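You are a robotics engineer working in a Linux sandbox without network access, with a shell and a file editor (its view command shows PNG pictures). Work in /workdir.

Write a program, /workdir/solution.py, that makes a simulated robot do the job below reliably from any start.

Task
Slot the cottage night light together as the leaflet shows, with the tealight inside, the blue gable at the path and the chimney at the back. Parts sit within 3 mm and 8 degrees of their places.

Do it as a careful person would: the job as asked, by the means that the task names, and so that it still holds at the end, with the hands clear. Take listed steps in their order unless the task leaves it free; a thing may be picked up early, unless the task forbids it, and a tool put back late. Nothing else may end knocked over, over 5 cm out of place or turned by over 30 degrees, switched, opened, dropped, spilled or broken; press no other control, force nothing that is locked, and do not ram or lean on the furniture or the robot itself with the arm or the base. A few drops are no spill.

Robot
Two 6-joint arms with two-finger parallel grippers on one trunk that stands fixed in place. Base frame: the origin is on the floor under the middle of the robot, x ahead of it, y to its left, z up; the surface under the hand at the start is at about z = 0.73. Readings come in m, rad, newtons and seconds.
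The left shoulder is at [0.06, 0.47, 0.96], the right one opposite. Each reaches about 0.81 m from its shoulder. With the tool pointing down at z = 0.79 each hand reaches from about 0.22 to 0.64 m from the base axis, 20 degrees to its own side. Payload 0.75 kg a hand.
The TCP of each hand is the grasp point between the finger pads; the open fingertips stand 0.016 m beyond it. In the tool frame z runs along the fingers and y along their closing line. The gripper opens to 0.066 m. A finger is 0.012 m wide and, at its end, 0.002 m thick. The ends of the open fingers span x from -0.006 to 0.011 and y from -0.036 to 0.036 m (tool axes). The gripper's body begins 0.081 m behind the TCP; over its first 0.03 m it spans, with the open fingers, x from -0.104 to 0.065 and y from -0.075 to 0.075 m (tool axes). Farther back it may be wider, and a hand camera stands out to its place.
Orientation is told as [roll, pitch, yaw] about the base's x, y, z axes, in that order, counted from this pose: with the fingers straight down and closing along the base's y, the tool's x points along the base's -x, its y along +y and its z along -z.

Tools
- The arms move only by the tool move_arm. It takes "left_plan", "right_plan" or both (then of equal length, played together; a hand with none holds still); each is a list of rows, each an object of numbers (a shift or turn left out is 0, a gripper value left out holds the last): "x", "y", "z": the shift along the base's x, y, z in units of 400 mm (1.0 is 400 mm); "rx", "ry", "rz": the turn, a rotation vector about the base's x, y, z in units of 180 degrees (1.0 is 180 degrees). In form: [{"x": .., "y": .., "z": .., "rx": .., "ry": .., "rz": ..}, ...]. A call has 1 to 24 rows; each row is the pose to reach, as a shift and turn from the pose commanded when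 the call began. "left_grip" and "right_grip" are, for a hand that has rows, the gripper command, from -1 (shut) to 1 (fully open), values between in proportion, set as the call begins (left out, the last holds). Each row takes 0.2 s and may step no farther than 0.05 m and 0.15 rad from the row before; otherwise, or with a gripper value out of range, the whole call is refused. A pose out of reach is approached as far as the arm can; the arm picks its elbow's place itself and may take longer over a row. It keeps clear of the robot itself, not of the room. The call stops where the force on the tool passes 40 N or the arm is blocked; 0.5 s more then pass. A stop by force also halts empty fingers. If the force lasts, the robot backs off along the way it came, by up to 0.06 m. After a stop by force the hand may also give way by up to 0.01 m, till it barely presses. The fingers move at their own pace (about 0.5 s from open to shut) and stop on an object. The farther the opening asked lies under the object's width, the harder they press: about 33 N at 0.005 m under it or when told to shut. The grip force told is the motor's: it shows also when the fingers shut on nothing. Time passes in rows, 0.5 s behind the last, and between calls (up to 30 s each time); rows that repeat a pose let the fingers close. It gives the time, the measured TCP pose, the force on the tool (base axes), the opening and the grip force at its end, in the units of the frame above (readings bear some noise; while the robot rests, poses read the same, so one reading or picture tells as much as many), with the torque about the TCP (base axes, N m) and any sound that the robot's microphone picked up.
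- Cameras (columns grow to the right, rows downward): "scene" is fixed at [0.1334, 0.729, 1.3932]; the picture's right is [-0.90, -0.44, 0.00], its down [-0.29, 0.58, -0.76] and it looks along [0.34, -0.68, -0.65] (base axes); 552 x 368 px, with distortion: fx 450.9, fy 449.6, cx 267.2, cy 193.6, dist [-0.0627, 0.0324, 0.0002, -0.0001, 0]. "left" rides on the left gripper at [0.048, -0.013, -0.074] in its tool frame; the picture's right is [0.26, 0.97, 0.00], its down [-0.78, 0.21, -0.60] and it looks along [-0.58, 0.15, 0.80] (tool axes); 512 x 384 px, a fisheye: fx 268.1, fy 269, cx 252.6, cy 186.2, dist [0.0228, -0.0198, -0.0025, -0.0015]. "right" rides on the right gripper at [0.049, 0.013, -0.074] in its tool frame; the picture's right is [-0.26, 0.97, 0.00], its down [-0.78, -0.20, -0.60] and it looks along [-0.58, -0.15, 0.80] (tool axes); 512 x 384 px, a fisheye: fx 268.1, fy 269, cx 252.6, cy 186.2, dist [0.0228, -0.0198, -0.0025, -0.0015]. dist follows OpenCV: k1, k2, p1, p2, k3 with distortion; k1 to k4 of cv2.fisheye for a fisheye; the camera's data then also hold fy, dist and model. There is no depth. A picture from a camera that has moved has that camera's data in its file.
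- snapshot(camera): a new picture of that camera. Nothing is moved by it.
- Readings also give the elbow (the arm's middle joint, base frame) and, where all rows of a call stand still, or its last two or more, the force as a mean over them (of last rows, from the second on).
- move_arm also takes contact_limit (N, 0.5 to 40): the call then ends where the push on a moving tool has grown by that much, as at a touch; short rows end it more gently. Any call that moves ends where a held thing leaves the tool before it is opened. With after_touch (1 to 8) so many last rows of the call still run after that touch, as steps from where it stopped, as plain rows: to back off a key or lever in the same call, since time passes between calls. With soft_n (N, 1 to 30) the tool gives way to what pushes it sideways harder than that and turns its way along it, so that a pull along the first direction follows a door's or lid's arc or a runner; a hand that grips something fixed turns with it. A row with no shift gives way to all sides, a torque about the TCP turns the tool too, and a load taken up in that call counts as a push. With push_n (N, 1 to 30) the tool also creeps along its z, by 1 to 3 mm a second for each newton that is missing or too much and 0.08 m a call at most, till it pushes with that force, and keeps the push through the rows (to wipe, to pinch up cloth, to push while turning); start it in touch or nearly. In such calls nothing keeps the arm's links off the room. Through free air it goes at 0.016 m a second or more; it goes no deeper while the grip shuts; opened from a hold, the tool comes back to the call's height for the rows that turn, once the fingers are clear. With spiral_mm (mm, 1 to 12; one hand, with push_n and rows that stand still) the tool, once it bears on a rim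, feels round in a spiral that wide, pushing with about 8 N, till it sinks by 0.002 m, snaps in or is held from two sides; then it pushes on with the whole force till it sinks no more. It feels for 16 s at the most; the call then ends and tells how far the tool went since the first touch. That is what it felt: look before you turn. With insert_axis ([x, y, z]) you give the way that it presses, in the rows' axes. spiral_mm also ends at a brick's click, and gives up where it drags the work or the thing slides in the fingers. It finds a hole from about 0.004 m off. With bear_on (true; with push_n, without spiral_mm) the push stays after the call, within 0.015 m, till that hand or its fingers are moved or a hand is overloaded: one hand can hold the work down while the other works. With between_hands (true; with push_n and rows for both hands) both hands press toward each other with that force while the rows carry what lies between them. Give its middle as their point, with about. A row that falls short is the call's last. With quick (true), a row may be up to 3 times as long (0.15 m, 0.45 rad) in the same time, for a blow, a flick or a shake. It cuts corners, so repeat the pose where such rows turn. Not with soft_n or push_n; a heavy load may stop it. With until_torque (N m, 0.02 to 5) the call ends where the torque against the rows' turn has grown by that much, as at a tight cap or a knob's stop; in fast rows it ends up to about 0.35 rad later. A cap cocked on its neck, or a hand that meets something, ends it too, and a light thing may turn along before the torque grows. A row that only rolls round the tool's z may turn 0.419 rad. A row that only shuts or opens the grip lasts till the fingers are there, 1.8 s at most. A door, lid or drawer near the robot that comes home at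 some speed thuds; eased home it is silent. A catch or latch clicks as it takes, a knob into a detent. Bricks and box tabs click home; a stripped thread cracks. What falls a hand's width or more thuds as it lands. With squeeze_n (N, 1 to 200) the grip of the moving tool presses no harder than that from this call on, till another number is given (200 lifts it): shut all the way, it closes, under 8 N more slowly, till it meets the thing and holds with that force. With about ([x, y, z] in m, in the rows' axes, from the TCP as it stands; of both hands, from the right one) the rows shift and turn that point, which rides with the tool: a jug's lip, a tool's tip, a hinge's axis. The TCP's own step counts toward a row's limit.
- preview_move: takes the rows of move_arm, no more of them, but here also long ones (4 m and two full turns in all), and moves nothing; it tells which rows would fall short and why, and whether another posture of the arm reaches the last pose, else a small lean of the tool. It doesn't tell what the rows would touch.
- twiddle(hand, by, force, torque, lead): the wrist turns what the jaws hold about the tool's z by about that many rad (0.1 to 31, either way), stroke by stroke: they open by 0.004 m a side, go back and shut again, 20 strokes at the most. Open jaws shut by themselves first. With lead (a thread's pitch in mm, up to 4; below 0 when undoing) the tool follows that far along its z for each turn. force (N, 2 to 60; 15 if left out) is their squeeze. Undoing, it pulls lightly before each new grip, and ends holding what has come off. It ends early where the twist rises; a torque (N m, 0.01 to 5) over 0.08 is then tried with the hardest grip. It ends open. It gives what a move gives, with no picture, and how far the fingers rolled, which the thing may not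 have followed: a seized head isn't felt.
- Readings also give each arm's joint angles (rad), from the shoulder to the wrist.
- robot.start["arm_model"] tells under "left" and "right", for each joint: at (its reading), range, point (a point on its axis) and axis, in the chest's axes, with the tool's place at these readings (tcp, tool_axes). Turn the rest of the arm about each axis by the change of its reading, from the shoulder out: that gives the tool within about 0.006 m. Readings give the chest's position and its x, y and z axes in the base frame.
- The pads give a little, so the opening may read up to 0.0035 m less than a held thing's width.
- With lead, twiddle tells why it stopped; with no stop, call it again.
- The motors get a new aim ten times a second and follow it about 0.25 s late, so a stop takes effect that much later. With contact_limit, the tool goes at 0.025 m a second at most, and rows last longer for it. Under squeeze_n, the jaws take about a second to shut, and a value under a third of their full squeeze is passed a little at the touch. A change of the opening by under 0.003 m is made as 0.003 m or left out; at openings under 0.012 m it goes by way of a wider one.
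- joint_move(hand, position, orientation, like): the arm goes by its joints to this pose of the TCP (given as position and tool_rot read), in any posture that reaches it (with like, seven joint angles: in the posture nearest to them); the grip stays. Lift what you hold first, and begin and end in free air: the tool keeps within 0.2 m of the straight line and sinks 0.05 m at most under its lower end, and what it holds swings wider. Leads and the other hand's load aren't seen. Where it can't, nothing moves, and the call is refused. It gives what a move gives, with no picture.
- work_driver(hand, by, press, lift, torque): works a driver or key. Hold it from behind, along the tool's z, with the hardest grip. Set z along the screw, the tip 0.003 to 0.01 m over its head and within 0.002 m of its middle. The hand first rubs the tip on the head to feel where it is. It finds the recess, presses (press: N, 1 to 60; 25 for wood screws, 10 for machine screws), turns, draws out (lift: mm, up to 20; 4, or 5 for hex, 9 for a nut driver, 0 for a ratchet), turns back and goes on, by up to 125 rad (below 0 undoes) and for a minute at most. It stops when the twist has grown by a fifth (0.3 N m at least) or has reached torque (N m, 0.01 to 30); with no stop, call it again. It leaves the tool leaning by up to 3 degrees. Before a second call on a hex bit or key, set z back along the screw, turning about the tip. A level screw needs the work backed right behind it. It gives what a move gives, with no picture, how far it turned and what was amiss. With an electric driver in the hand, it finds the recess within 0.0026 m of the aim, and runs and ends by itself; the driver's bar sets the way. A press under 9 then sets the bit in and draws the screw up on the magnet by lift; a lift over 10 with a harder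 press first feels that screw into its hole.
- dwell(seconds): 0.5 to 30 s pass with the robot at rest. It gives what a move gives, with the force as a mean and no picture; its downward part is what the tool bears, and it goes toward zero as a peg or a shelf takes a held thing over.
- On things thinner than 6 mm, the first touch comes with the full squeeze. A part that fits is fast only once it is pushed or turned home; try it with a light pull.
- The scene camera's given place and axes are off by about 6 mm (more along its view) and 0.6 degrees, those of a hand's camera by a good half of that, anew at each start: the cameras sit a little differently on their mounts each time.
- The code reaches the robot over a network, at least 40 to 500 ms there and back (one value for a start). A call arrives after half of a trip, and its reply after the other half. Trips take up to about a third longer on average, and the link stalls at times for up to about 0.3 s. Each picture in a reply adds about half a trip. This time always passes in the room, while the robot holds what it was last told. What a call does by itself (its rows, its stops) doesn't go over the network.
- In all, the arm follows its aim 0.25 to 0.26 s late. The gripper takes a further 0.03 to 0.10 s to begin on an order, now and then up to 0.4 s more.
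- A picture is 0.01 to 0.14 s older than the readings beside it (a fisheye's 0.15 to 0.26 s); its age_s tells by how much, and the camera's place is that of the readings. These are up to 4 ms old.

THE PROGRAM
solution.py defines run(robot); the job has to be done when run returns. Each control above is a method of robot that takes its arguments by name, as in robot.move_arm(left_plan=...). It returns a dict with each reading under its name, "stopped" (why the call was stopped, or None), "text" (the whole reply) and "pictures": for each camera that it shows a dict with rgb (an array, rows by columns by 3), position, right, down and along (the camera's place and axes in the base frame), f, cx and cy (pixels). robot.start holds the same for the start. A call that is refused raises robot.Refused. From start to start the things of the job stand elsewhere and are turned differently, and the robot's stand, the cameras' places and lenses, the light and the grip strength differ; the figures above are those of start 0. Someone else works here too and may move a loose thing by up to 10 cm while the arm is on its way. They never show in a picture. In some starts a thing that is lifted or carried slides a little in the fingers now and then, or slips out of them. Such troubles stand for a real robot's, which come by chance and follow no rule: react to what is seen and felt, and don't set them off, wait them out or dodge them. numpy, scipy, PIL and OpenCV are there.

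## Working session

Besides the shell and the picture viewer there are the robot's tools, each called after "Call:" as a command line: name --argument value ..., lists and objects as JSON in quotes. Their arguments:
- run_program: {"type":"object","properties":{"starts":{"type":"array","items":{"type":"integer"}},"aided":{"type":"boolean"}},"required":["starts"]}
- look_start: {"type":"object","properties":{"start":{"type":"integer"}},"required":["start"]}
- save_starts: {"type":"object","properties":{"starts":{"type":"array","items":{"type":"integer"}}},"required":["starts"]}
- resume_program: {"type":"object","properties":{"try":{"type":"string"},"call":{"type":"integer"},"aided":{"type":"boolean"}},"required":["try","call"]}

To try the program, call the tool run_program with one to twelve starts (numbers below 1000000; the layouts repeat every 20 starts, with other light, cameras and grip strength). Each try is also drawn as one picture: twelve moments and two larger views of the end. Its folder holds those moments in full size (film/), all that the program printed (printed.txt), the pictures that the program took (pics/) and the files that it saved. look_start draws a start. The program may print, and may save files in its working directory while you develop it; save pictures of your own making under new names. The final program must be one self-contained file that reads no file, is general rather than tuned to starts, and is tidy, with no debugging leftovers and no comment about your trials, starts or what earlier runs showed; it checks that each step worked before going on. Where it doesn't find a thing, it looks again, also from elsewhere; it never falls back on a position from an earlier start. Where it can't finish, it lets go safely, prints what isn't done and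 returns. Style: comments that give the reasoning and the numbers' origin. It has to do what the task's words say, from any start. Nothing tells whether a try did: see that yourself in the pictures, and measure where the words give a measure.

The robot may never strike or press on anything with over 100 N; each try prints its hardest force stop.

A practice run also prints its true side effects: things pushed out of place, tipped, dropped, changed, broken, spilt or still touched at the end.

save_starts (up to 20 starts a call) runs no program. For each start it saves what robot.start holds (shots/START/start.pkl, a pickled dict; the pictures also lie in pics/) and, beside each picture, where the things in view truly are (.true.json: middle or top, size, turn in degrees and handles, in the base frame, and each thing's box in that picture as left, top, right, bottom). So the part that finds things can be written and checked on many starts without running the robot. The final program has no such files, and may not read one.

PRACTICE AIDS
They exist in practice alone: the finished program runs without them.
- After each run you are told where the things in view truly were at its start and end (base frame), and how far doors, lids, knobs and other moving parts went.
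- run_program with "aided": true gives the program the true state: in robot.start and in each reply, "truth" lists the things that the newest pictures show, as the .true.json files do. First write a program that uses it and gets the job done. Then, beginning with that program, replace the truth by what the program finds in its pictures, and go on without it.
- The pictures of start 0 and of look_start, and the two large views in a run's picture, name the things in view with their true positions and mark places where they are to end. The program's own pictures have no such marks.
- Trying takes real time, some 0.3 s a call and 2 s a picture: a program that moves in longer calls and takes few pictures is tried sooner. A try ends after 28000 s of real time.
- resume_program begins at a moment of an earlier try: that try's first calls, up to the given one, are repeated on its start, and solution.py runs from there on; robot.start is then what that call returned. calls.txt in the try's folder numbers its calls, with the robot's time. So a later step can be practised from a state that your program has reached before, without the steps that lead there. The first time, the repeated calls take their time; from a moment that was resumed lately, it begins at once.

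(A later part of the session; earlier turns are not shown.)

```bash
cd /workdir && cut -c1-200 runs/011_start2/log.txt
```

```text
[0] fit001 ok finger 0.92(72) finger 0.88(76) chi 4.3
[1] fit002 ok finger 0.85(75) finger 0.93(72) chi 2.8
[4] fit003 ok finger 0.92(72) finger 0.90(76) chi 0.4
[6] fit004 ok finger 0.77(75) finger 0.91(72) chi 0.1
[7] > search ['base']
[9]   sighted base [('0.71', [460.0, -12.0]), ('0.48', [476.0, 20.0]), ('0.47', [412.0, 8.0])]
[9] > examine base [460. -12. 738.]
[12]   sighted base [('0.76', [458.0, -14.0]), ('0.38', [461.0, -49.0]), ('0.38', [426.0, 12.0])]
[12] fit005 ok base 0.99(537) chi 0.9
[12] < examine True 1.3s
[12] < search  1.5s
[16] fit006 ok base 0.99(478) finger 0.92(72) finger 0.91(76) chi 1.7
[20] fit007 ok base 0.94(413) finger 0.95(72) finger 0.71(76) chi 1.9
[24] fit008 ok base 0.98(551) finger 0.87(72) finger 0.91(76) chi 0.8
[27] fit009 ok base 0.97(475) finger 0.93(72) finger 0.93(76) chi 5.2
[30] fit010 ok base 0.98(484) finger 0.92(72) finger 0.75(76) chi 2.4
[30] > search ['left rack']
[32]   sighted left rack [('0.46', [456.0, 300.0]), ('0.40', [444.0, 328.0])]
[32] > examine left rack [456. 300. 736.]
[34]   sighted left rack [('0.46', [472.0, 320.0])]
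[34] fit011 ok left rack 0.78(203) blue gable 0.59(18) window gable 0.87(177) side wall 0.92(70) side wall 0.94(93) tabbed tree half 0.82(58) tabbed tree half 0.77(43) fence 0.68(21) fence 0.90(70) ch
[34] < examine True 2.3s
[34] < search  2.5s
[38] fit012 ok base 0.99(389) finger 0.92(75) finger 0.89(72) chi 1.2
[40] fit013 ok base 0.97(362) finger 0.87(75) finger 0.89(72) chi 6.4
[42] fit014 ok base 0.98(524) finger 0.92(75) finger 0.91(72) chi 1.9
[44] fit015 ok base 0.99(389) finger 0.92(75) finger 0.79(72) chi 4.9
[47] fit016 ok base 0.99(455) finger 0.81(75) finger 0.93(72) chi 2.2
[47] > search ['right rack']
[49]   sighted right rack [('0.65', [416.0, -328.0])]
[49] > examine right rack [ 416. -328.  736.]
[51]   sighted right rack [('0.65', [423.0, -329.0])]
[51] fit017 ok right rack 0.94(193) pointed tree half 0.71(17) pointed tree half 0.00(0) chi 0.7
[51] < examine True 1.4s
[51] < search  1.6s
[52] > search ['tealight', 'roof', 'chimney pot', 'snowman']
[54]   sighted tealight [('0.66', [620.0, 153.0]), ('0.64', [652.0, -531.0]), ('0.62', [432.0, -194.0])]
[54]   sighted roof [('0.64', [596.0, -392.0])]
[54]   sighted chimney pot [('0.25', [469.0, -6.0]), ('0.24', [499.0, -6.0])]
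[54]   sighted snowman [('0.82', [370.0, -412.0]), ('0.72', [564.0, -320.0]), ('0.63', [302.0, -375.0])]
[54] > examine snowman [ 370.  -412.   755.5]
[56]   sighted snowman [('0.78', [370.0, -416.0]), ('0.59', [342.0, -478.0]), ('0.54', [294.0, -347.0])]
[56] fit018 ok snowman 0.78(87) chi 9.8
[59] fit019 ok snowman 0.74(71) chi 4.5
[59] < examine True 1.5s
[59] > examine roof [ 596.  -392.   765.7]
[61]   sighted roof [('0.58', [601.0, -396.0])]
[61] fit020 ok roof 0.73(208) chi 8.1
[63] fit021 ok roof 0.91(109) chi 1.7
[63] < examine True 2.5s
[63] > examine tealight [ 632. -526.  749.]
[65]   sighted tealight [('0.63', [658.0, -533.0]), ('0.63', [639.0, -558.0]), ('0.61', [621.0, -488.0])]
[65] < examine False 1.0s
[65] > examine tealight [ 432.  -194.   750.7]
[67]   sighted tealight [('0.60', [444.0, -175.0]), ('0.59', [449.0, -205.0]), ('0.25', [474.0, -194.0])]
[67] < examine False 1.2s
[69]   sighted tealight [('0.64', [302.0, -278.0]), ('0.63', [320.0, -251.0]), ('0.61', [596.0, -477.0])]
[69]   sighted chimney pot [('0.21', [408.0, -46.0])]
[69] > examine tealight [ 320. -268.  749.]
[71]   sighted tealight [('0.88', [318.0, -278.0]), ('0.56', [333.0, -230.0]), ('0.55', [259.0, -248.0])]
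[71] fit022 ok tealight 0.64(88) chi 2.5
[73] < examine False 1.4s
[73] > examine tealight [ 596. -456.  749.]
[75]   sighted tealight [('0.48', [629.0, -490.0]), ('0.47', [545.0, -423.0]), ('0.44', [564.0, -508.0])]
[75] < examine False 1.3s
[77]   sighted tealight [('0.67', [634.0, -457.0]), ('0.65', [647.0, -485.0]), ('0.60', [303.0, -270.0])]
[77]   sighted chimney pot []
[77] > examine tealight [ 634. -478.  749.]
[79]   sighted tealight [('0.57', [645.0, -493.0]), ('0.50', [629.0, -465.0]), ('0.49', [604.0, -491.0])]
[79] < examine False 1.2s
[79] > examine tealight [ 290. -272.  749.]
[81]   sighted tealight [('0.90', [307.0, -267.0]), ('0.59', [314.0, -269.0]), ('0.49', [338.0, -207.0])]
[81] fit023 ok tealight 0.56(89) chi 2.2
[83] < examine False 1.5s
[85]   sighted tealight [('0.69', [320.0, -270.0]), ('0.67', [295.0, -251.0]), ('0.65', [285.0, -319.0])]
[85]   sighted chimney pot [('0.78', [428.0, -462.0]), ('0.21', [440.0, -172.0]), ('0.21', [498.0, -148.0])]
[85] > examine chimney pot [ 428.   -475.93  739.85]
[87]   sighted chimney pot [('0.78', [428.0, -464.0])]
[87] < examine False 1.2s
[87] > examine tealight [ 270. -304.  749.]
[89]   sighted tealight [('0.77', [310.0, -275.0]), ('0.54', [318.0, -263.0]), ('0.47', [274.0, -329.0])]
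[89] fit024 ok tealight 0.59(87) chi 2.1
[91] < examine False 1.7s
[91] > examine tealight [ 522. -194.  749.]
[93]   sighted tealight [('0.60', [522.0, -165.0]), ('0.49', [493.0, -180.0]), ('0.44', [464.0, -183.0])]
[93] < examine False 1.2s
[95]   sighted tealight [('0.68', [327.0, -287.0]), ('0.67', [301.0, -265.0]), ('0.51', [402.0, 185.0])]
[95]   sighted chimney pot []
[95] > examine tealight [382. 180. 749.]
[97]   sighted tealight [('0.46', [387.0, 185.0]), ('0.42', [383.0, 215.0]), ('0.39', [422.0, 239.0])]
[97] < examine False 1.2s
[97] > examine tealight [424. 190. 749.]
[99]   sighted tealight [('0.41', [482.0, 193.0]), ('0.40', [468.0, 229.0]), ('0.38', [468.0, 260.0])]
[99] < examine False 1.1s
[101]   sighted tealight [('0.58', [634.0, 167.0]), ('0.57', [461.0, -184.0]), ('0.52', [430.0, -192.0])]
[101]   sighted chimney pot []
[101] > examine tealight [540. 200. 749.]
[103]   sighted tealight [('0.36', [542.0, 233.0]), ('0.28', [542.0, 242.0])]
[103] < examine False 1.1s
[103] > examine tealight [ 522. -160.  749.]
[105]   sighted tealight [('0.59', [512.0, -172.0]), ('0.55', [542.0, -167.0]), ('0.44', [577.0, -102.0])]
[105] < examine False 1.1s
[109]   sighted tealight [('0.56', [436.0, -174.0]), ('0.53', [444.0, 373.0]), ('0.51', [478.0, 373.0])]
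[109]   sighted chimney pot [('0.40', [408.0, -42.0]), ('0.28', [436.0, -16.0]), ('0.24', [440.0, -47.0])]
[109] > examine tealight [464. 378. 749.]
[111]   sighted tealight [('0.55', [458.0, 362.0]), ('0.44', [522.0, 432.0]), ('0.43', [512.0, 463.0])]
[111] < examine False 1.1s
[111] > examine tealight [404. 346. 749.]
[113]   sighted tealight [('0.46', [340.0, 320.0]), ('0.45', [456.0, 345.0]), ('0.43', [452.0, 375.0])]
[113] < examine False 1.0s
[113] > examine chimney pot [408.  -42.  743.5]
[115]   sighted chimney pot []
[115] < examine False 0.2s
[117]   sighted tealight [('0.64', [741.0, 240.0]), ('0.60', [772.0, 239.0]), ('0.57', [615.0, 222.0])]
[117]   sighted chimney pot [('0.32', [408.0, -34.0]), ('0.30', [436.0, -22.0]), ('0.23', [734.0, 121.0])]
[117] > examine tealight [544. 324. 749.]
[119]   sighted tealight [('0.51', [529.0, 313.0]), ('0.50', [550.0, 337.0]), ('0.44', [622.0, 321.0])]
[119] < examine False 1.2s
[119] > examine tealight [762. 240. 749.]
[121]   sighted tealight [('0.50', [709.0, 226.0]), ('0.49', [769.0, 197.0]), ('0.48', [744.0, 180.0])]
[121] < examine False 1.5s
[121] > examine chimney pot [436.  -22.  743.5]
[123]   sighted chimney pot [('0.24', [423.0, -39.0])]
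[123] < examine False 0.4s
[125]   sighted tealight [('0.66', [464.0, 364.0]), ('0.54', [406.0, 360.0]), ('0.52', [546.0, 64.0])]
[125]   sighted chimney pot []
[125] > examine tealight [546.   64.  750.7]
[129]   sighted tealight []
[129] < examine False 0.3s
[129] > examine tealight [494. 586. 749.]
[131]   sighted tealight [('0.47', [549.0, 589.0]), ('0.43', [579.0, 605.0])]
[131] < examine False 1.3s
[133]   sighted tealight [('0.64', [424.0, -194.0]), ('0.52', [653.0, -68.0]), ('0.50', [789.0, 13.0])]
[133]   sighted chimney pot [('0.78', [424.0, -460.0]), ('0.21', [743.0, -124.0])]
[133] > examine chimney pot [ 424.   -473.93  739.85]
[135]   sighted chimney pot [('0.79', [425.0, -464.0])]
[135] < examine False 1.2s
[135] > examine tealight [ 424.  -194.   750.7]
[137]   sighted tealight [('0.56', [444.0, -189.0]), ('0.53', [434.0, -190.0]), ('0.48', [482.0, -188.0])]
[137] < examine False 1.3s
[137] > examine tealight [ 470. -470.  749.]
[139]   sighted tealight [('0.47', [460.0, -429.0]), ('0.44', [486.0, -449.0]), ('0.42', [529.0, -490.0])]
[139] < examine False 1.3s
[141]   sighted tealight [('0.67', [403.0, 180.0]), ('0.61', [373.0, 189.0]), ('0.51', [330.0, 127.0])]
[141]   sighted chimney pot [('0.80', [428.0, -462.0]), ('0.23', [774.0, -72.0]), ('0.21', [778.0, -16.0])]
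[141] > examine tealight [382. 180. 749.]
[143]   sighted tealight [('0.38', [418.0, 207.0]), ('0.35', [385.0, 197.0]), ('0.35', [367.0, 201.0])]
[143] < examine False 1.1s
[143] > examine tealight [330. 148. 749.]
[145]   sighted tealight [('0.54', [368.0, 200.0]), ('0.50', [339.0, 211.0])]
[145] < examine False 1.1s
[147]   sighted tealight [('0.68', [302.0, -275.0]), ('0.64', [332.0, -278.0]), ('0.61', [761.0, -588.0])]
[147]   sighted chimney pot [('0.70', [428.0, -464.0])]
[147] > examine tealight [ 322. -270.  749.]
[149]   sighted tealight [('0.87', [319.0, -282.0]), ('0.45', [333.0, -192.0]), ('0.45', [337.0, -224.0])]
[149] fit025 ok tealight 0.65(80) chi 2.0
[151] fit026 ok tealight 0.51(60) chi 6.1
[151] < examine True 1.4s
[153]   sighted chimney pot [('0.78', [428.0, -460.0])]
[155]   sighted chimney pot [('0.23', [476.0, 1.0]), ('0.22', [749.0, -130.0]), ('0.21', [740.0, -100.0])]
[155] > examine chimney pot [487.94  -5.96 739.85]
[159]   sighted chimney pot [('0.32', [442.0, -22.0]), ('0.26', [423.0, -38.0])]
[159] < examine False 1.2s
[161]   sighted chimney pot []
[163]   sighted chimney pot [('0.65', [424.0, -458.0]), ('0.59', [433.0, -494.0]), ('0.41', [636.0, -596.0])]
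[163] > examine chimney pot [ 636.  -596.   743.5]
[166]   sighted chimney pot [('0.44', [648.0, -632.0]), ('0.26', [679.0, -625.0]), ('0.22', [581.0, -633.0])]
[166] fit027 ok chimney pot 0.52(36) chi 0.7
[168] < examine False 1.6s
[168] > examine chimney pot [402.  -42.  743.5]
[171]   sighted chimney pot [('0.37', [416.0, -34.0]), ('0.28', [447.0, -23.0]), ('0.21', [410.0, -64.0])]
[171] < examine False 1.2s
[173]   sighted chimney pot []
[175]   sighted chimney pot []
[175] < search TROUBLE couldn't find the chimney pot
[175] base off [-0.9 -2.4  0.3] yaw 0.1 tilt 0.3/0
[175] left rack off [ 0.4 -2.1 -0.7] yaw -0.8 tilt 0.1/0
[175] right rack off [-4.3 -1.  -0.5] yaw 0.0 tilt 0.1/0
[175] tealight off [ -5.8  -9.8 -13.6] yaw -37.4 tilt 135.3/0
[175] blue gable off [ 0.7 -2.9 -1. ] yaw -0.9 tilt 0.5/2
[175] window gable off [ 0.6 -2.5 -0.7] yaw -0.5 tilt 2.3/2
[175] side wall off [ 0.6 -2.1 -0.8] yaw -0.6 tilt 0.7/0
[175] side wall off [-0.4 -1.8 -0.6] yaw -0.5 tilt 1.3/0
[175] roof off [-3.4 -3.9  0.4] yaw -0.1 tilt 6.8/6
[175] chimney pot known=False
[175] tabbed tree half off [ 1.2 -1.9 -1.4] yaw -1.3 tilt 1.6/2
[175] tabbed tree half off [ 0.6 -1.3 -1.2] yaw -1.1 tilt 1.9/2
[175] pointed tree half off [-3.4 -1.5  0.1] yaw 0.0 tilt 0.3/0
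[175] pointed tree half off [-3.7 -1.3  0.2] yaw 0.0 tilt 0.1/0
[175] snowman off [-3.8 -0.8  0.3] yaw 79.0 tilt 0.6/0
[175] fence off [ 0.7 -1.  -1. ] yaw -1.0 tilt 0.2/0
[175] fence off [-0.1 -1.3 -0.8] yaw -0.7 tilt 0.6/0
[175] left [-0.33 -0.1   0.18  0.58 -0.53  0.2 ] [0.28 0.27 0.22 0.08 0.09 0.14] [-0.59 -2.04 -0.9   0.02  0.07 -0.01] [ 0.76 -1.61 -0.15 -0.57  0.22  0.83]
[175] right [-0.7  -0.04  0.28  0.94 -0.13 -3.47] [0.27 0.25 0.2  0.09 0.16 0.2 ] [-2.55  0.69  0.79 -0.02 -0.   -0.03] [ 0.51 -1.23 -1.35 -2.49 -0.67  4.29]
[175] Traceback (most recent call last):
  File "solution.py", line 1638, in dev_run
    try: body(r)
         ~~~~^^^
  File "solution.py", line 1644, in run
    try: survey(room)
         ~~~~~~^^^^^^
  File "solution.py", line 1569, in survey
    search(room, [part for part in room.parts if part not in room.slots], LOOKOUTS[0])
    ~~~~~~^^^^^^^^^^^^^^^^^^^^^^^^^^^^^^^^^^^^^^^^^^^^^^^^^^^^^^^^^^^^^^^^^^^^^^^^^^^^
  File "solution.py", line 1618, in g
    try: r=f(*a,**k)
           ~^^^^^^^^
  File "solution.py", line 1541, in search
    raise Trouble("couldn't find the " + " and the ".join(missing))
<run_path>.Trouble: couldn't find the chimney pot

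[175] cpu 59.406551909 wall 383.9284784793854
```

```bash
cd /workdir; ls; ls src dev; wc -l src/*.py
```

```text
build.py
dev
old
pics
runs
shots
solution.py
src
start0
v
dev:
c1.py
c2.py
c3.py
c4.py
dv.py
f1.py
f2.py
f3.py
f4.py
f5.py
geo.py
hooks.py
j1.py
jsim.py
kin.py
l1.py
m1.py
m2.py
m3.py
m4.py
m5.py
mont.py
s1.py
t1.py
x1.py
x2.py
x3.py
x_base.py

src:
00_head.py
10_shapes.py
12_parts.py
15_belief.py
20_vision.py
30_arm.py
35_kit.py
40_room.py
50_find.py
70_job.py
  110 src/00_head.py
  203 src/10_shapes.py
  122 src/12_parts.py
   88 src/15_belief.py
  237 src/20_vision.py
  297 src/30_arm.py
   79 src/35_kit.py
  208 src/40_room.py
  197 src/50_find.py
   29 src/70_job.py
 1570 total
```

```bash
cd /workdir; cat src/00_head.py src/10_shapes.py src/12_parts.py
```

```text
"""Slots the cottage night light together."""

from itertools import product

import cv2
import numpy as np
from scipy.spatial import ConvexHull
from scipy.spatial.transform import Rotation

MM = 0.001
DEG = np.pi / 180
UP = np.array([0.0, 0.0, 1.0])


# ---------------------------------------------------------------------------------------------
# Poses: 4 x 4 matrices
# ---------------------------------------------------------------------------------------------

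def pose(place=(0, 0, 0), turn=None):
    T = np.eye(4)
    T[:3, 3] = place
    if turn is not None:
        T[:3, :3] = turn
    return T


def rot(vector):
    return cv2.Rodrigues(np.asarray(vector, float))[0]


def rot_vector(R):
    return Rotation.from_matrix(R).as_rotvec()


def nudge(six):
    """The pose of a shift (first three numbers) and a rotation vector (last three)."""
    return pose(six[:3], rot(six[3:6]))


def as_six(T):
    return np.r_[T[:3, 3], rot_vector(T[:3, :3])]


def flat(x=0.0, y=0.0, z=0.0, yaw=0.0):
    return pose((x, y, z), rot((0, 0, yaw)))


def inv(T):
    return pose(-T[:3, :3].T @ T[:3, 3], T[:3, :3].T)


def adjoint(T):
    """Turns a small shift and turn in T's own axes into a twist (shift at the origin, turn) outside."""
    R = T[:3, :3]
    return np.block([[R, np.cross(T[:3, 3], R.T).T], [np.zeros((3, 3)), R]])


def between(A, B, share):
    """The pose that lies this share of the way from A to B."""
    turn = rot(rot_vector(B[:3, :3] @ A[:3, :3].T) * share)
    return pose(A[:3, 3] + share * (B[:3, 3] - A[:3, 3]), turn @ A[:3, :3])


def apart(A, B):
    """Distance and angle between two poses."""
    return norm(A[:3, 3] - B[:3, 3]), norm(rot_vector(A[:3, :3].T @ B[:3, :3]))


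def carry(T, points):
    """The points under the pose T, or under each of several poses."""
    shift = T[:3, 3] if T.ndim == 2 else T[..., None, :3, 3]
    return np.asarray(points, float) @ np.swapaxes(T[..., :3, :3], -1, -2) + shift


def shifted(T, by):
    """T moved along the axes of the frame that it is given in."""
    return pose(by) @ T


def yaw_of(T):
    return np.arctan2(T[1, 0], T[0, 0])


def tilt_of(T):
    return np.arccos(np.clip(T[2, 2], -1, 1))


def wrap(angle):
    return (angle + np.pi) % (2 * np.pi) - np.pi


def unit(v):
    v = np.asarray(v, float)
    return v / (np.linalg.norm(v, axis=-1, keepdims=True) + 1e-12)


def norm(v):
    return np.linalg.norm(v, axis=-1)


def swing(a, b):
    """The least rotation that turns the direction a into b."""
    axis = np.cross(unit(a), unit(b))
    return rot(unit(axis) * np.arctan2(norm(axis), unit(a) @ unit(b)))


def spread(x, y, z, about_x, about_y, about_z):
    """Six standard deviations, given in millimetres and degrees."""
    return np.array([x * MM, y * MM, z * MM, about_x * DEG, about_y * DEG, about_z * DEG])


# ---------------------------------------------------------------------------------------------
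# Shapes: solids that know their edges and what they hide
# ---------------------------------------------------------------------------------------------

# Surfaces, as the mean and the spread of ln(red/green) and ln(blue/green) once the table is made
# neutral. HOLE and GRIP are only known to be dark, ANY stands for what lies behind an outline.
WOOD, PLY, BURNT, BLUE, GREEN, RED, CLAY, WHITE, BLACK, SLATE, STONE, AMBER, HOLE, GRIP, ANY = range(15)
TINTS = np.array([
    (0.12, -0.36, 0.07, 0.13), (0.08, -0.30, 0.08, 0.13), (0.22, -0.12, 0.14, 0.14),
    (-0.38, 0.36, 0.16, 0.14), (-0.50, -0.36, 0.22, 0.20), (1.00, 0.02, 0.30, 0.14),
    (0.42, -0.36, 0.14, 0.18), (0.00, 0.03, 0.06, 0.08), (0.00, 0.05, 0.15, 0.15),
    (-0.09, 0.15, 0.06, 0.08), (0.27, -0.25, 0.10, 0.12), (0.25, -0.85, 0.14, 0.35),
    (0.0, 0.0, 9.0, 9.0), (0.00, 0.04, 0.10, 0.12), (0.0, 0.0, 9.0, 9.0)])
# Rank of brightness; surfaces two ranks apart always show which of them is the darker.
SHADES = np.array([4, 3, 1, 2, 2, 2, 2, 5, 0, 2, 2, 3, 0, 0, np.nan])
BEARINGS = unit([way for way in product((-1, 0, 1), repeat=3) if any(way)])


class Shape:
    """Edges, cut into short pieces, and the volumes that can hide them. Built in millimetres."""

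    PIECE = 2.0  # about three pixels at the working distance of 0.18 m

    def __init__(self):
        self.edges = []
        self.volumes = []
        self.corners = np.zeros((0, 3))
        self.bounds = []  # for each volume some directions, and how far it reaches along each
        self.probes = np.zeros((0, 3))  # points on the volumes' hulls, at most 7 mm apart along any edge

    def edge(self, a, b, faces, smooth=False):
        """faces: twice (outward normal, way into the face, its width, its surface)."""
        self.edges.append(np.r_[a, b, smooth, np.hstack(faces[0]), np.hstack(faces[1])])

    def volume(self, points, inside):
        points = np.array(points, float)
        self.volumes.append((points.min(0), points.max(0), inside))
        self.corners = np.vstack([self.corners, points * MM])
        hull = ConvexHull(points)
        ways = np.vstack([BEARINGS, unit(np.unique(hull.equations[:, :3].round(3), axis=0))])
        self.bounds.append((ways, (points * MM @ ways.T).max(0)))
        probes = np.vstack([points[hull.vertices]] + [np.linspace(a, b, int(norm(a - b) / 3) + 2) for face in points[hull.simplices]
                                                      for a, b in zip(face, np.roll(face, 1, 0))])
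        self.probes = np.vstack([self.probes, probes[np.unique(np.floor(probes / 4), axis=0, return_index=True)[1]] * MM])

    def prism(self, outline, y0, y1, cap, rim, breadth=15.0):
        """A counter-clockwise outline in x and z, drawn out from y0 to y1."""
        p = np.array([(x, 0, z) for x, z in outline], float)
        way = unit(np.roll(p, -1, 0) - p)
        length = norm(np.roll(p, -1, 0) - p)
        out = np.c_[way[:, 2], 0 * length, -way[:, 0]]
        for i in range(len(p)):
            for y, side in ((y0, -1), (y1, 1)):
                self.edge(p[i] + (0, y, 0), p[(i + 1) % len(p)] + (0, y, 0),
                          [((0, side, 0), -out[i], breadth, cap), (out[i], (0, -side, 0), y1 - y0, rim)])
            self.edge(p[i] + (0, y0, 0), p[i] + (0, y1, 0),
                      [(out[i], way[i], length[i], rim), (out[i - 1], -way[i - 1], length[i - 1], rim)])
        low = p.min(0)[::2] - 1
        mask = np.zeros(((p.max(0)[::2] - low + 2) * 5).astype(int)[::-1], np.uint8)
        cv2.fillPoly(mask, [np.round((p[:, ::2] - low) * 5).astype(np.int32)], 1)
        mask = cv2.erode(mask, np.ones((5, 5), np.uint8)) > 0

        def inside(q):
            ij = np.clip(np.round((q[..., ::2] - low) * 5).astype(int), 0, np.array(mask.shape[::-1]) - 1)
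            return mask[ij[..., 1], ij[..., 0]]
        self.volume(np.vstack([p + (0, y0, 0), p + (0, y1, 0)]), inside)
        return self

    def lathe(self, profile, at=(0, 0, 0), sides=32):
        """(radius, z, surface of the next stretch), from the foot's axis outward and up."""
        angles = np.arange(sides + 1) * 2 * np.pi / sides
        spoke = np.c_[np.cos(angles), np.sin(angles), 0 * angles]
        middle = unit(spoke[1:] + spoke[:-1])
        up = np.array([0.0, 0, 1])
        rz = np.array([q[:2] for q in profile], float)
        way, length = unit(np.diff(rz, axis=0)), norm(np.diff(rz, axis=0))
        ring = rz[:, None, :1] * spoke + rz[:, None, 1:] * up + at
        for i in range(len(way)):
            out, along = way[i, 1] * middle - way[i, 0] * up, way[i, 0] * middle + way[i, 1] * up
            surface = profile[i][2]
            for k in range(sides):
                if abs(way[i, 1]) > 0.1:
                    round_ = np.cross(up, spoke[k])
                    self.edge(ring[i, k], ring[i + 1, k], [(out[k], round_, np.inf, surface),
                                                           (out[k - 1], -round_, np.inf, surface)], True)
                if i:
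                    before = profile[i - 1][2]
                    smooth = way[i] @ way[i - 1] > 0.6 and surface == before
                    self.edge(ring[i, k], ring[i, k + 1], [
                        (out[k], along[k], np.inf if smooth else length[i], surface),
                        (way[i - 1, 1] * middle[k] - way[i - 1, 0] * up,
                         -way[i - 1, 0] * middle[k] - way[i - 1, 1] * up,
                         np.inf if smooth else length[i - 1], before)], smooth)
        rising = rz[:np.argmax(rz[:, 1]) + 1]

        def inside(q):
            q = q - at
            return np.hypot(q[..., 0], q[..., 1]) < np.interp(q[..., 2], rising[:, 1], rising[:, 0]) - 0.4
        self.volume(ring[:, :-1:2].reshape(-1, 3), inside)
        return self

    def block(self, points, surface=None):
        """The convex hull of some points; without a surface it only hides and obstructs."""
        points = np.array(points, float)
        hull = ConvexHull(points)
        planes = hull.equations
        for i, corners in enumerate(hull.simplices if surface is not None else ()):
            for j in hull.neighbors[i]:
                if i < j and planes[i, :3] @ planes[j, :3] < 0.995:
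                    a, b = points[np.intersect1d(corners, hull.simplices[j])]
                    faces = []
                    for k in (i, j):
                        way = unit(np.cross(planes[k, :3], b - a))
                        reach = (points[np.abs(points @ planes[k, :3] + planes[k, 3]) < 0.3] - a) @ way
                        reach = reach[np.argmax(np.abs(reach))]
                        faces.append((planes[k, :3], way * np.sign(reach), abs(reach), surface))
                    self.edge(a, b, faces)
        planes = np.unique(planes.round(4), axis=0)
        self.volume(points, lambda q: (q @ planes[:, :3].T + planes[:, 3]).max(-1) < -0.3)
        return self

    def mark(self, points, normal, surface, around):
        """A convex patch on a face: a slot's mouth, a window or a painted spot."""
        points = np.array(points, float)
        for a, b in zip(points, np.roll(points, -1, 0)):
            way = unit(np.cross(normal, b - a))
            way *= np.sign((points.mean(0) - a) @ way)
            self.edge(a, b, [(normal, -way, 15.0, around), (normal, way, ((points - a) @ way).max(), surface)])
        return self

    def done(self):
        edges = np.array(self.edges).reshape(-1, 23)
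        counts = np.ceil(norm(edges[:, 3:6] - edges[:, :3]) / self.PIECE).astype(int)
        edges = np.repeat(edges, counts, 0)
        part = np.concatenate([(np.arange(n) + 0.5) / n for n in counts] + [[]])[:, None]
        self.points = (edges[:, :3] + part * (edges[:, 3:6] - edges[:, :3])) * MM
        self.spans = (edges[:, 3:6] - edges[:, :3]) / np.repeat(counts, counts)[:, None] * MM
        self.smooth = edges[:, 6] > 0
        faces = edges[:, 7:].reshape(-1, 2, 8)
        self.normals, self.ways = faces[..., :3], faces[..., 3:6]
        self.widths, self.surfaces = faces[..., 6] * MM, faces[..., 7].astype(int)
        self.middle = (self.corners.min(0) + self.corners.max(0)) / 2
        self.radius = norm(self.corners - self.middle).max()
        return self

    def distance(self, points):
        """How far the points (own frame) are from the shape at least; negative inside."""
        return np.min([(points @ ways.T - reach).max(-1) for ways, reach in self.bounds], axis=0)

    def hides(self, points, eye):
        """Which of the points the shape hides from the eye, all in the shape's own frame."""
        points = points / MM
        way = eye / MM - points
        length = norm(way)
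        way = way / length[:, None] + 1e-9
        hidden = np.zeros(len(points), bool)
        for low, high, inside in self.volumes:
            if (eye / MM > low).all() and (eye / MM < high).all() and inside(eye / MM):
                continue  # the camera's own case
            a, b = (low + 0.25 - points) / way, (high - 0.25 - points) / way
            enter, leave = np.minimum(a, b).max(1).clip(0), np.minimum(np.maximum(a, b).min(1), length)
            k = np.nonzero((leave > enter) & ~hidden)[0]
            if len(k):
                t = enter[k, None] + (leave - enter)[k, None] * np.linspace(0.01, 0.99, 24)
                hidden[k] = inside(points[k, None] + t[..., None] * way[k, None]).any(1)
        return hidden


NEAR = 0.05  # wider gaps aren't told apart


def clearance(these, those):
    """The least gap between two groups of solids, each solid a shape and its pose."""
    least = NEAR
    for b, B in those:
        outside = inv(B)
        for a, A in these:
            T = outside @ A
            if b.distance(carry(T, a.middle)) - a.radius < least:
                for one, other, T in ((a, b, T), (b, a, inv(T))):
                    points = carry(T, one.probes)
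                    points = points[norm(points - other.middle) < other.radius + least]
                    least = other.distance(points).min(initial=least)
    return least


def oblong(x, y, half_x, half_y):
    return [(x + i * half_x, y + j * half_y) for i, j in ((-1, -1), (1, -1), (1, 1), (-1, 1))]


def oval(x, y, half_x, half_y, sides=24):
    return [(x + half_x * np.cos(a), y + half_y * np.sin(a)) for a in np.arange(sides) * 2 * np.pi / sides]


def box(xs, ys, zs):
    return [(x, y, z) for x in xs for y in ys for z in zs]


def mirrored(half):
    """A whole outline from its right half, which is given from the bottom up."""
    return list(half) + [(-x, z) for x, z in half[::-1] if x > 0]



# ---------------------------------------------------------------------------------------------
# The kit, in millimetres, as measured in close pictures. A panel's frame has x along it, y through
# it and z up from the edge that it stands on. The base's frame lies on its top, the path toward -y.
# ---------------------------------------------------------------------------------------------

PITCH = 0.82  # rise over run of gables and roof
TIERS = [(24, 0), (13, 20), (19, 20), (9, 40), (14.2, 40)]
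GABLE_SLOTS, RECESS, SNOWMAN_HOLE = ((0, -10), (0, 54)), (0, 22), (-75, -30)
TREE_SLOTS, FENCE_SLOTS = ((-88, 25), (88, 25)), ((-65, -65), (65, -65))
SLOT = 2.3  # half the width of every slot, for 4 mm plywood
BASE_HEIGHT, RACK_HEIGHT = 16 * MM, 12 * MM


def level(points, z=0):
    return [(x, y, z) for x, y in points]


def base_shape():
    shape = Shape().block(box((-120, 120), (-80, 80), (-16, 0)), WOOD)
    holes = [oblong(*at, half, SLOT) for slots, half in ((GABLE_SLOTS, 20.3), (TREE_SLOTS, 12.3), (FENCE_SLOTS, 18.3))
             for at in slots]
    for hole in holes + [oval(*RECESS, 19.4, 19.4, 48), oval(*SNOWMAN_HOLE, 6.6, 6.6)]:
        shape.mark(level(hole), UP, HOLE, WOOD)
    for stone in ((-2.3, -24.4), (2.2, -39.2), (-2.4, -53.9), (2.2, -68.5)):
        shape.mark(level(oval(*stone, 8.3, 5.8)), UP, STONE, WOOD)
    return shape.done()


def rack_shape():
    return Shape().block(box((-120, 120), (-140, 140), (-12, 0)), SLATE).done()


def tab(half):
    return [(half - 1.4, -9.5), (half, -8), (half, 0)]


def panel(half_outline, paint, windows=(), patches=()):
    """windows: x, z and half the size of a window of four panes."""
    shape = Shape().prism(mirrored(half_outline), -2, 2, paint, BURNT)
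    panes = [oblong(x + i * (half + 0.9) / 2, z + j * (half + 0.9) / 2, (half - 0.9) / 2, (half - 0.9) / 2)
             for x, z, half in windows for i in (-1, 1) for j in (-1, 1)]
    for side in (-1, 1):
        for patch in panes + list(patches):
            shape.mark([(x, 2 * side, z) for x, z in patch], (0, side, 0), AMBER, paint)
    return shape.done()


def gable_shape(door):
    outline = tab(20) + [(46, 0), (46, 50.3), (39.5, 55.6), (38.35, 54), (38.35, 26), (33.65, 26), (33.65, 58),
                         (32.5, 61.3), (0, 88)]
    if door:
        return panel(outline, BLUE, [(0, 58.2, 5.2)])
    return panel(outline, PLY, [(-15, 28, 6.3), (15, 28, 6.3)])


def wall_shape():
    return panel([(28.45, 0), (29.65, 2.5), (29.65, 26.3), (34.35, 26.3), (34.35, 2.5), (35.55, 0), (44, 0), (44, 52)],
                 PLY, [(-13, 28, 6.25), (13, 28, 6.25)])


def tabbed_shape():
    return panel(tab(12) + TIERS + [(5, 59.5), (2.35, 56.5), (2.35, 30)], GREEN)


def pointed_shape():
    return panel([(2.35, 30), (2.35, 2.8), (3.6, 0)] + TIERS + [(0, 71)], GREEN)


def fence_shape():
    pickets = [(x + dx, z) for x in (25, 12.5)
               for dx, z in ((4.7, 23.2), (0, 28.4), (-4.7, 23.2), (-4.7, 16.2), (-7.8, 16.2))]
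    return panel(tab(18) + [(29.7, 0)] + pickets + [(4.7, 23.2), (0, 28.4)], WHITE)


PEG = (0, 32.5, 16.5)  # its foot, in the roof's frame: y along the ridge, from the peak of the underside


def roof_shape():
    shape = Shape().prism(mirrored([(0, 0), (54.1, -44.4), (56.1, -42), (5.4, -0.4), (5.4, 16.5)]), -50, 50, RED, RED, 3)
    return shape.lathe([(3.6, 0, RED), (3.6, 9.6, RED), (3, 10.5, RED), (0, 10.5, RED)], PEG, 16).done()


def tealight_shape():
    shape = Shape().lathe([(0, 0, WHITE), (18.2, 0, WHITE), (19, 1.4, WHITE), (19, 23, WHITE), (0, 23, WHITE)])
    return shape.lathe([(2.6, 23, AMBER), (4.5, 29, AMBER), (3.5, 33.7, AMBER), (0, 41.4, AMBER)], sides=12).done()


def pot_shape():
    shape = Shape().lathe([(0, 0, CLAY), (8.8, 0, CLAY), (8.8, 23, CLAY), (10.6, 23, CLAY), (10.6, 27, CLAY), (0, 27, CLAY)])
    for z, side in ((0, -1), (27, 1)):
        shape.mark(level(oval(0, 0, 4.2, 4.2, 16), z), (0, 0, side), HOLE, CLAY)
    return shape.done()


def snowman_shape():
    """Its frame lies under its body; the peg hangs below."""
    return Shape().lathe([(0, -10, WHITE), (5.1, -10, WHITE), (6.3, -8.5, WHITE), (6.3, 0, WHITE), (9, 0, WHITE),
                          (11.2, 3.4, WHITE), (11.2, 12.5, WHITE), (7, 18.2, RED), (7, 20.8, WHITE), (6.5, 21.5, WHITE),
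                          (6.5, 32, BLACK), (8, 32, BLACK), (8, 33.4, BLACK), (5, 33.4, BLACK), (5, 41, BLACK),
                          (0, 41, BLACK)], sides=24).done()


def finger_shape(side):
    """In the tool's frame with the grip shut: a wedge that is thinnest at its tip, and its knuckle."""
    wedge = box((-0.7, 9.3), (0.1, 1.6), (15,)) + box((-25.9, 23.85), (7, 31), (-56,))
    knuckle = [(x, y, z) for x, z in oval(16, -57, 13, 14, 8) + [(-26, -54), (-24, -85), (22, -85)] for y in (5.5, 30)]
    return Shape().block(np.array(wedge) * (1, side, 1), GRIP).block(np.array(knuckle) * (1, side, 1)).done()


def solid(*boxes):
    shape = Shape()
    for sides in boxes:
        shape.block(box(*sides))
    return shape.done()


def housing_shape():
    """The fingers' rail, the cameras on both sides of it, and the wrist, in the tool's frame."""
    return solid(((-22, 22), (-75, 75), (-112, -81)), ((-104, -45), (-32, 32), (-150, -100)),
                 ((25, 65), (-28, 28), (-102, -66)), ((-45, 30), (-32, 32), (-225, -112)))
```

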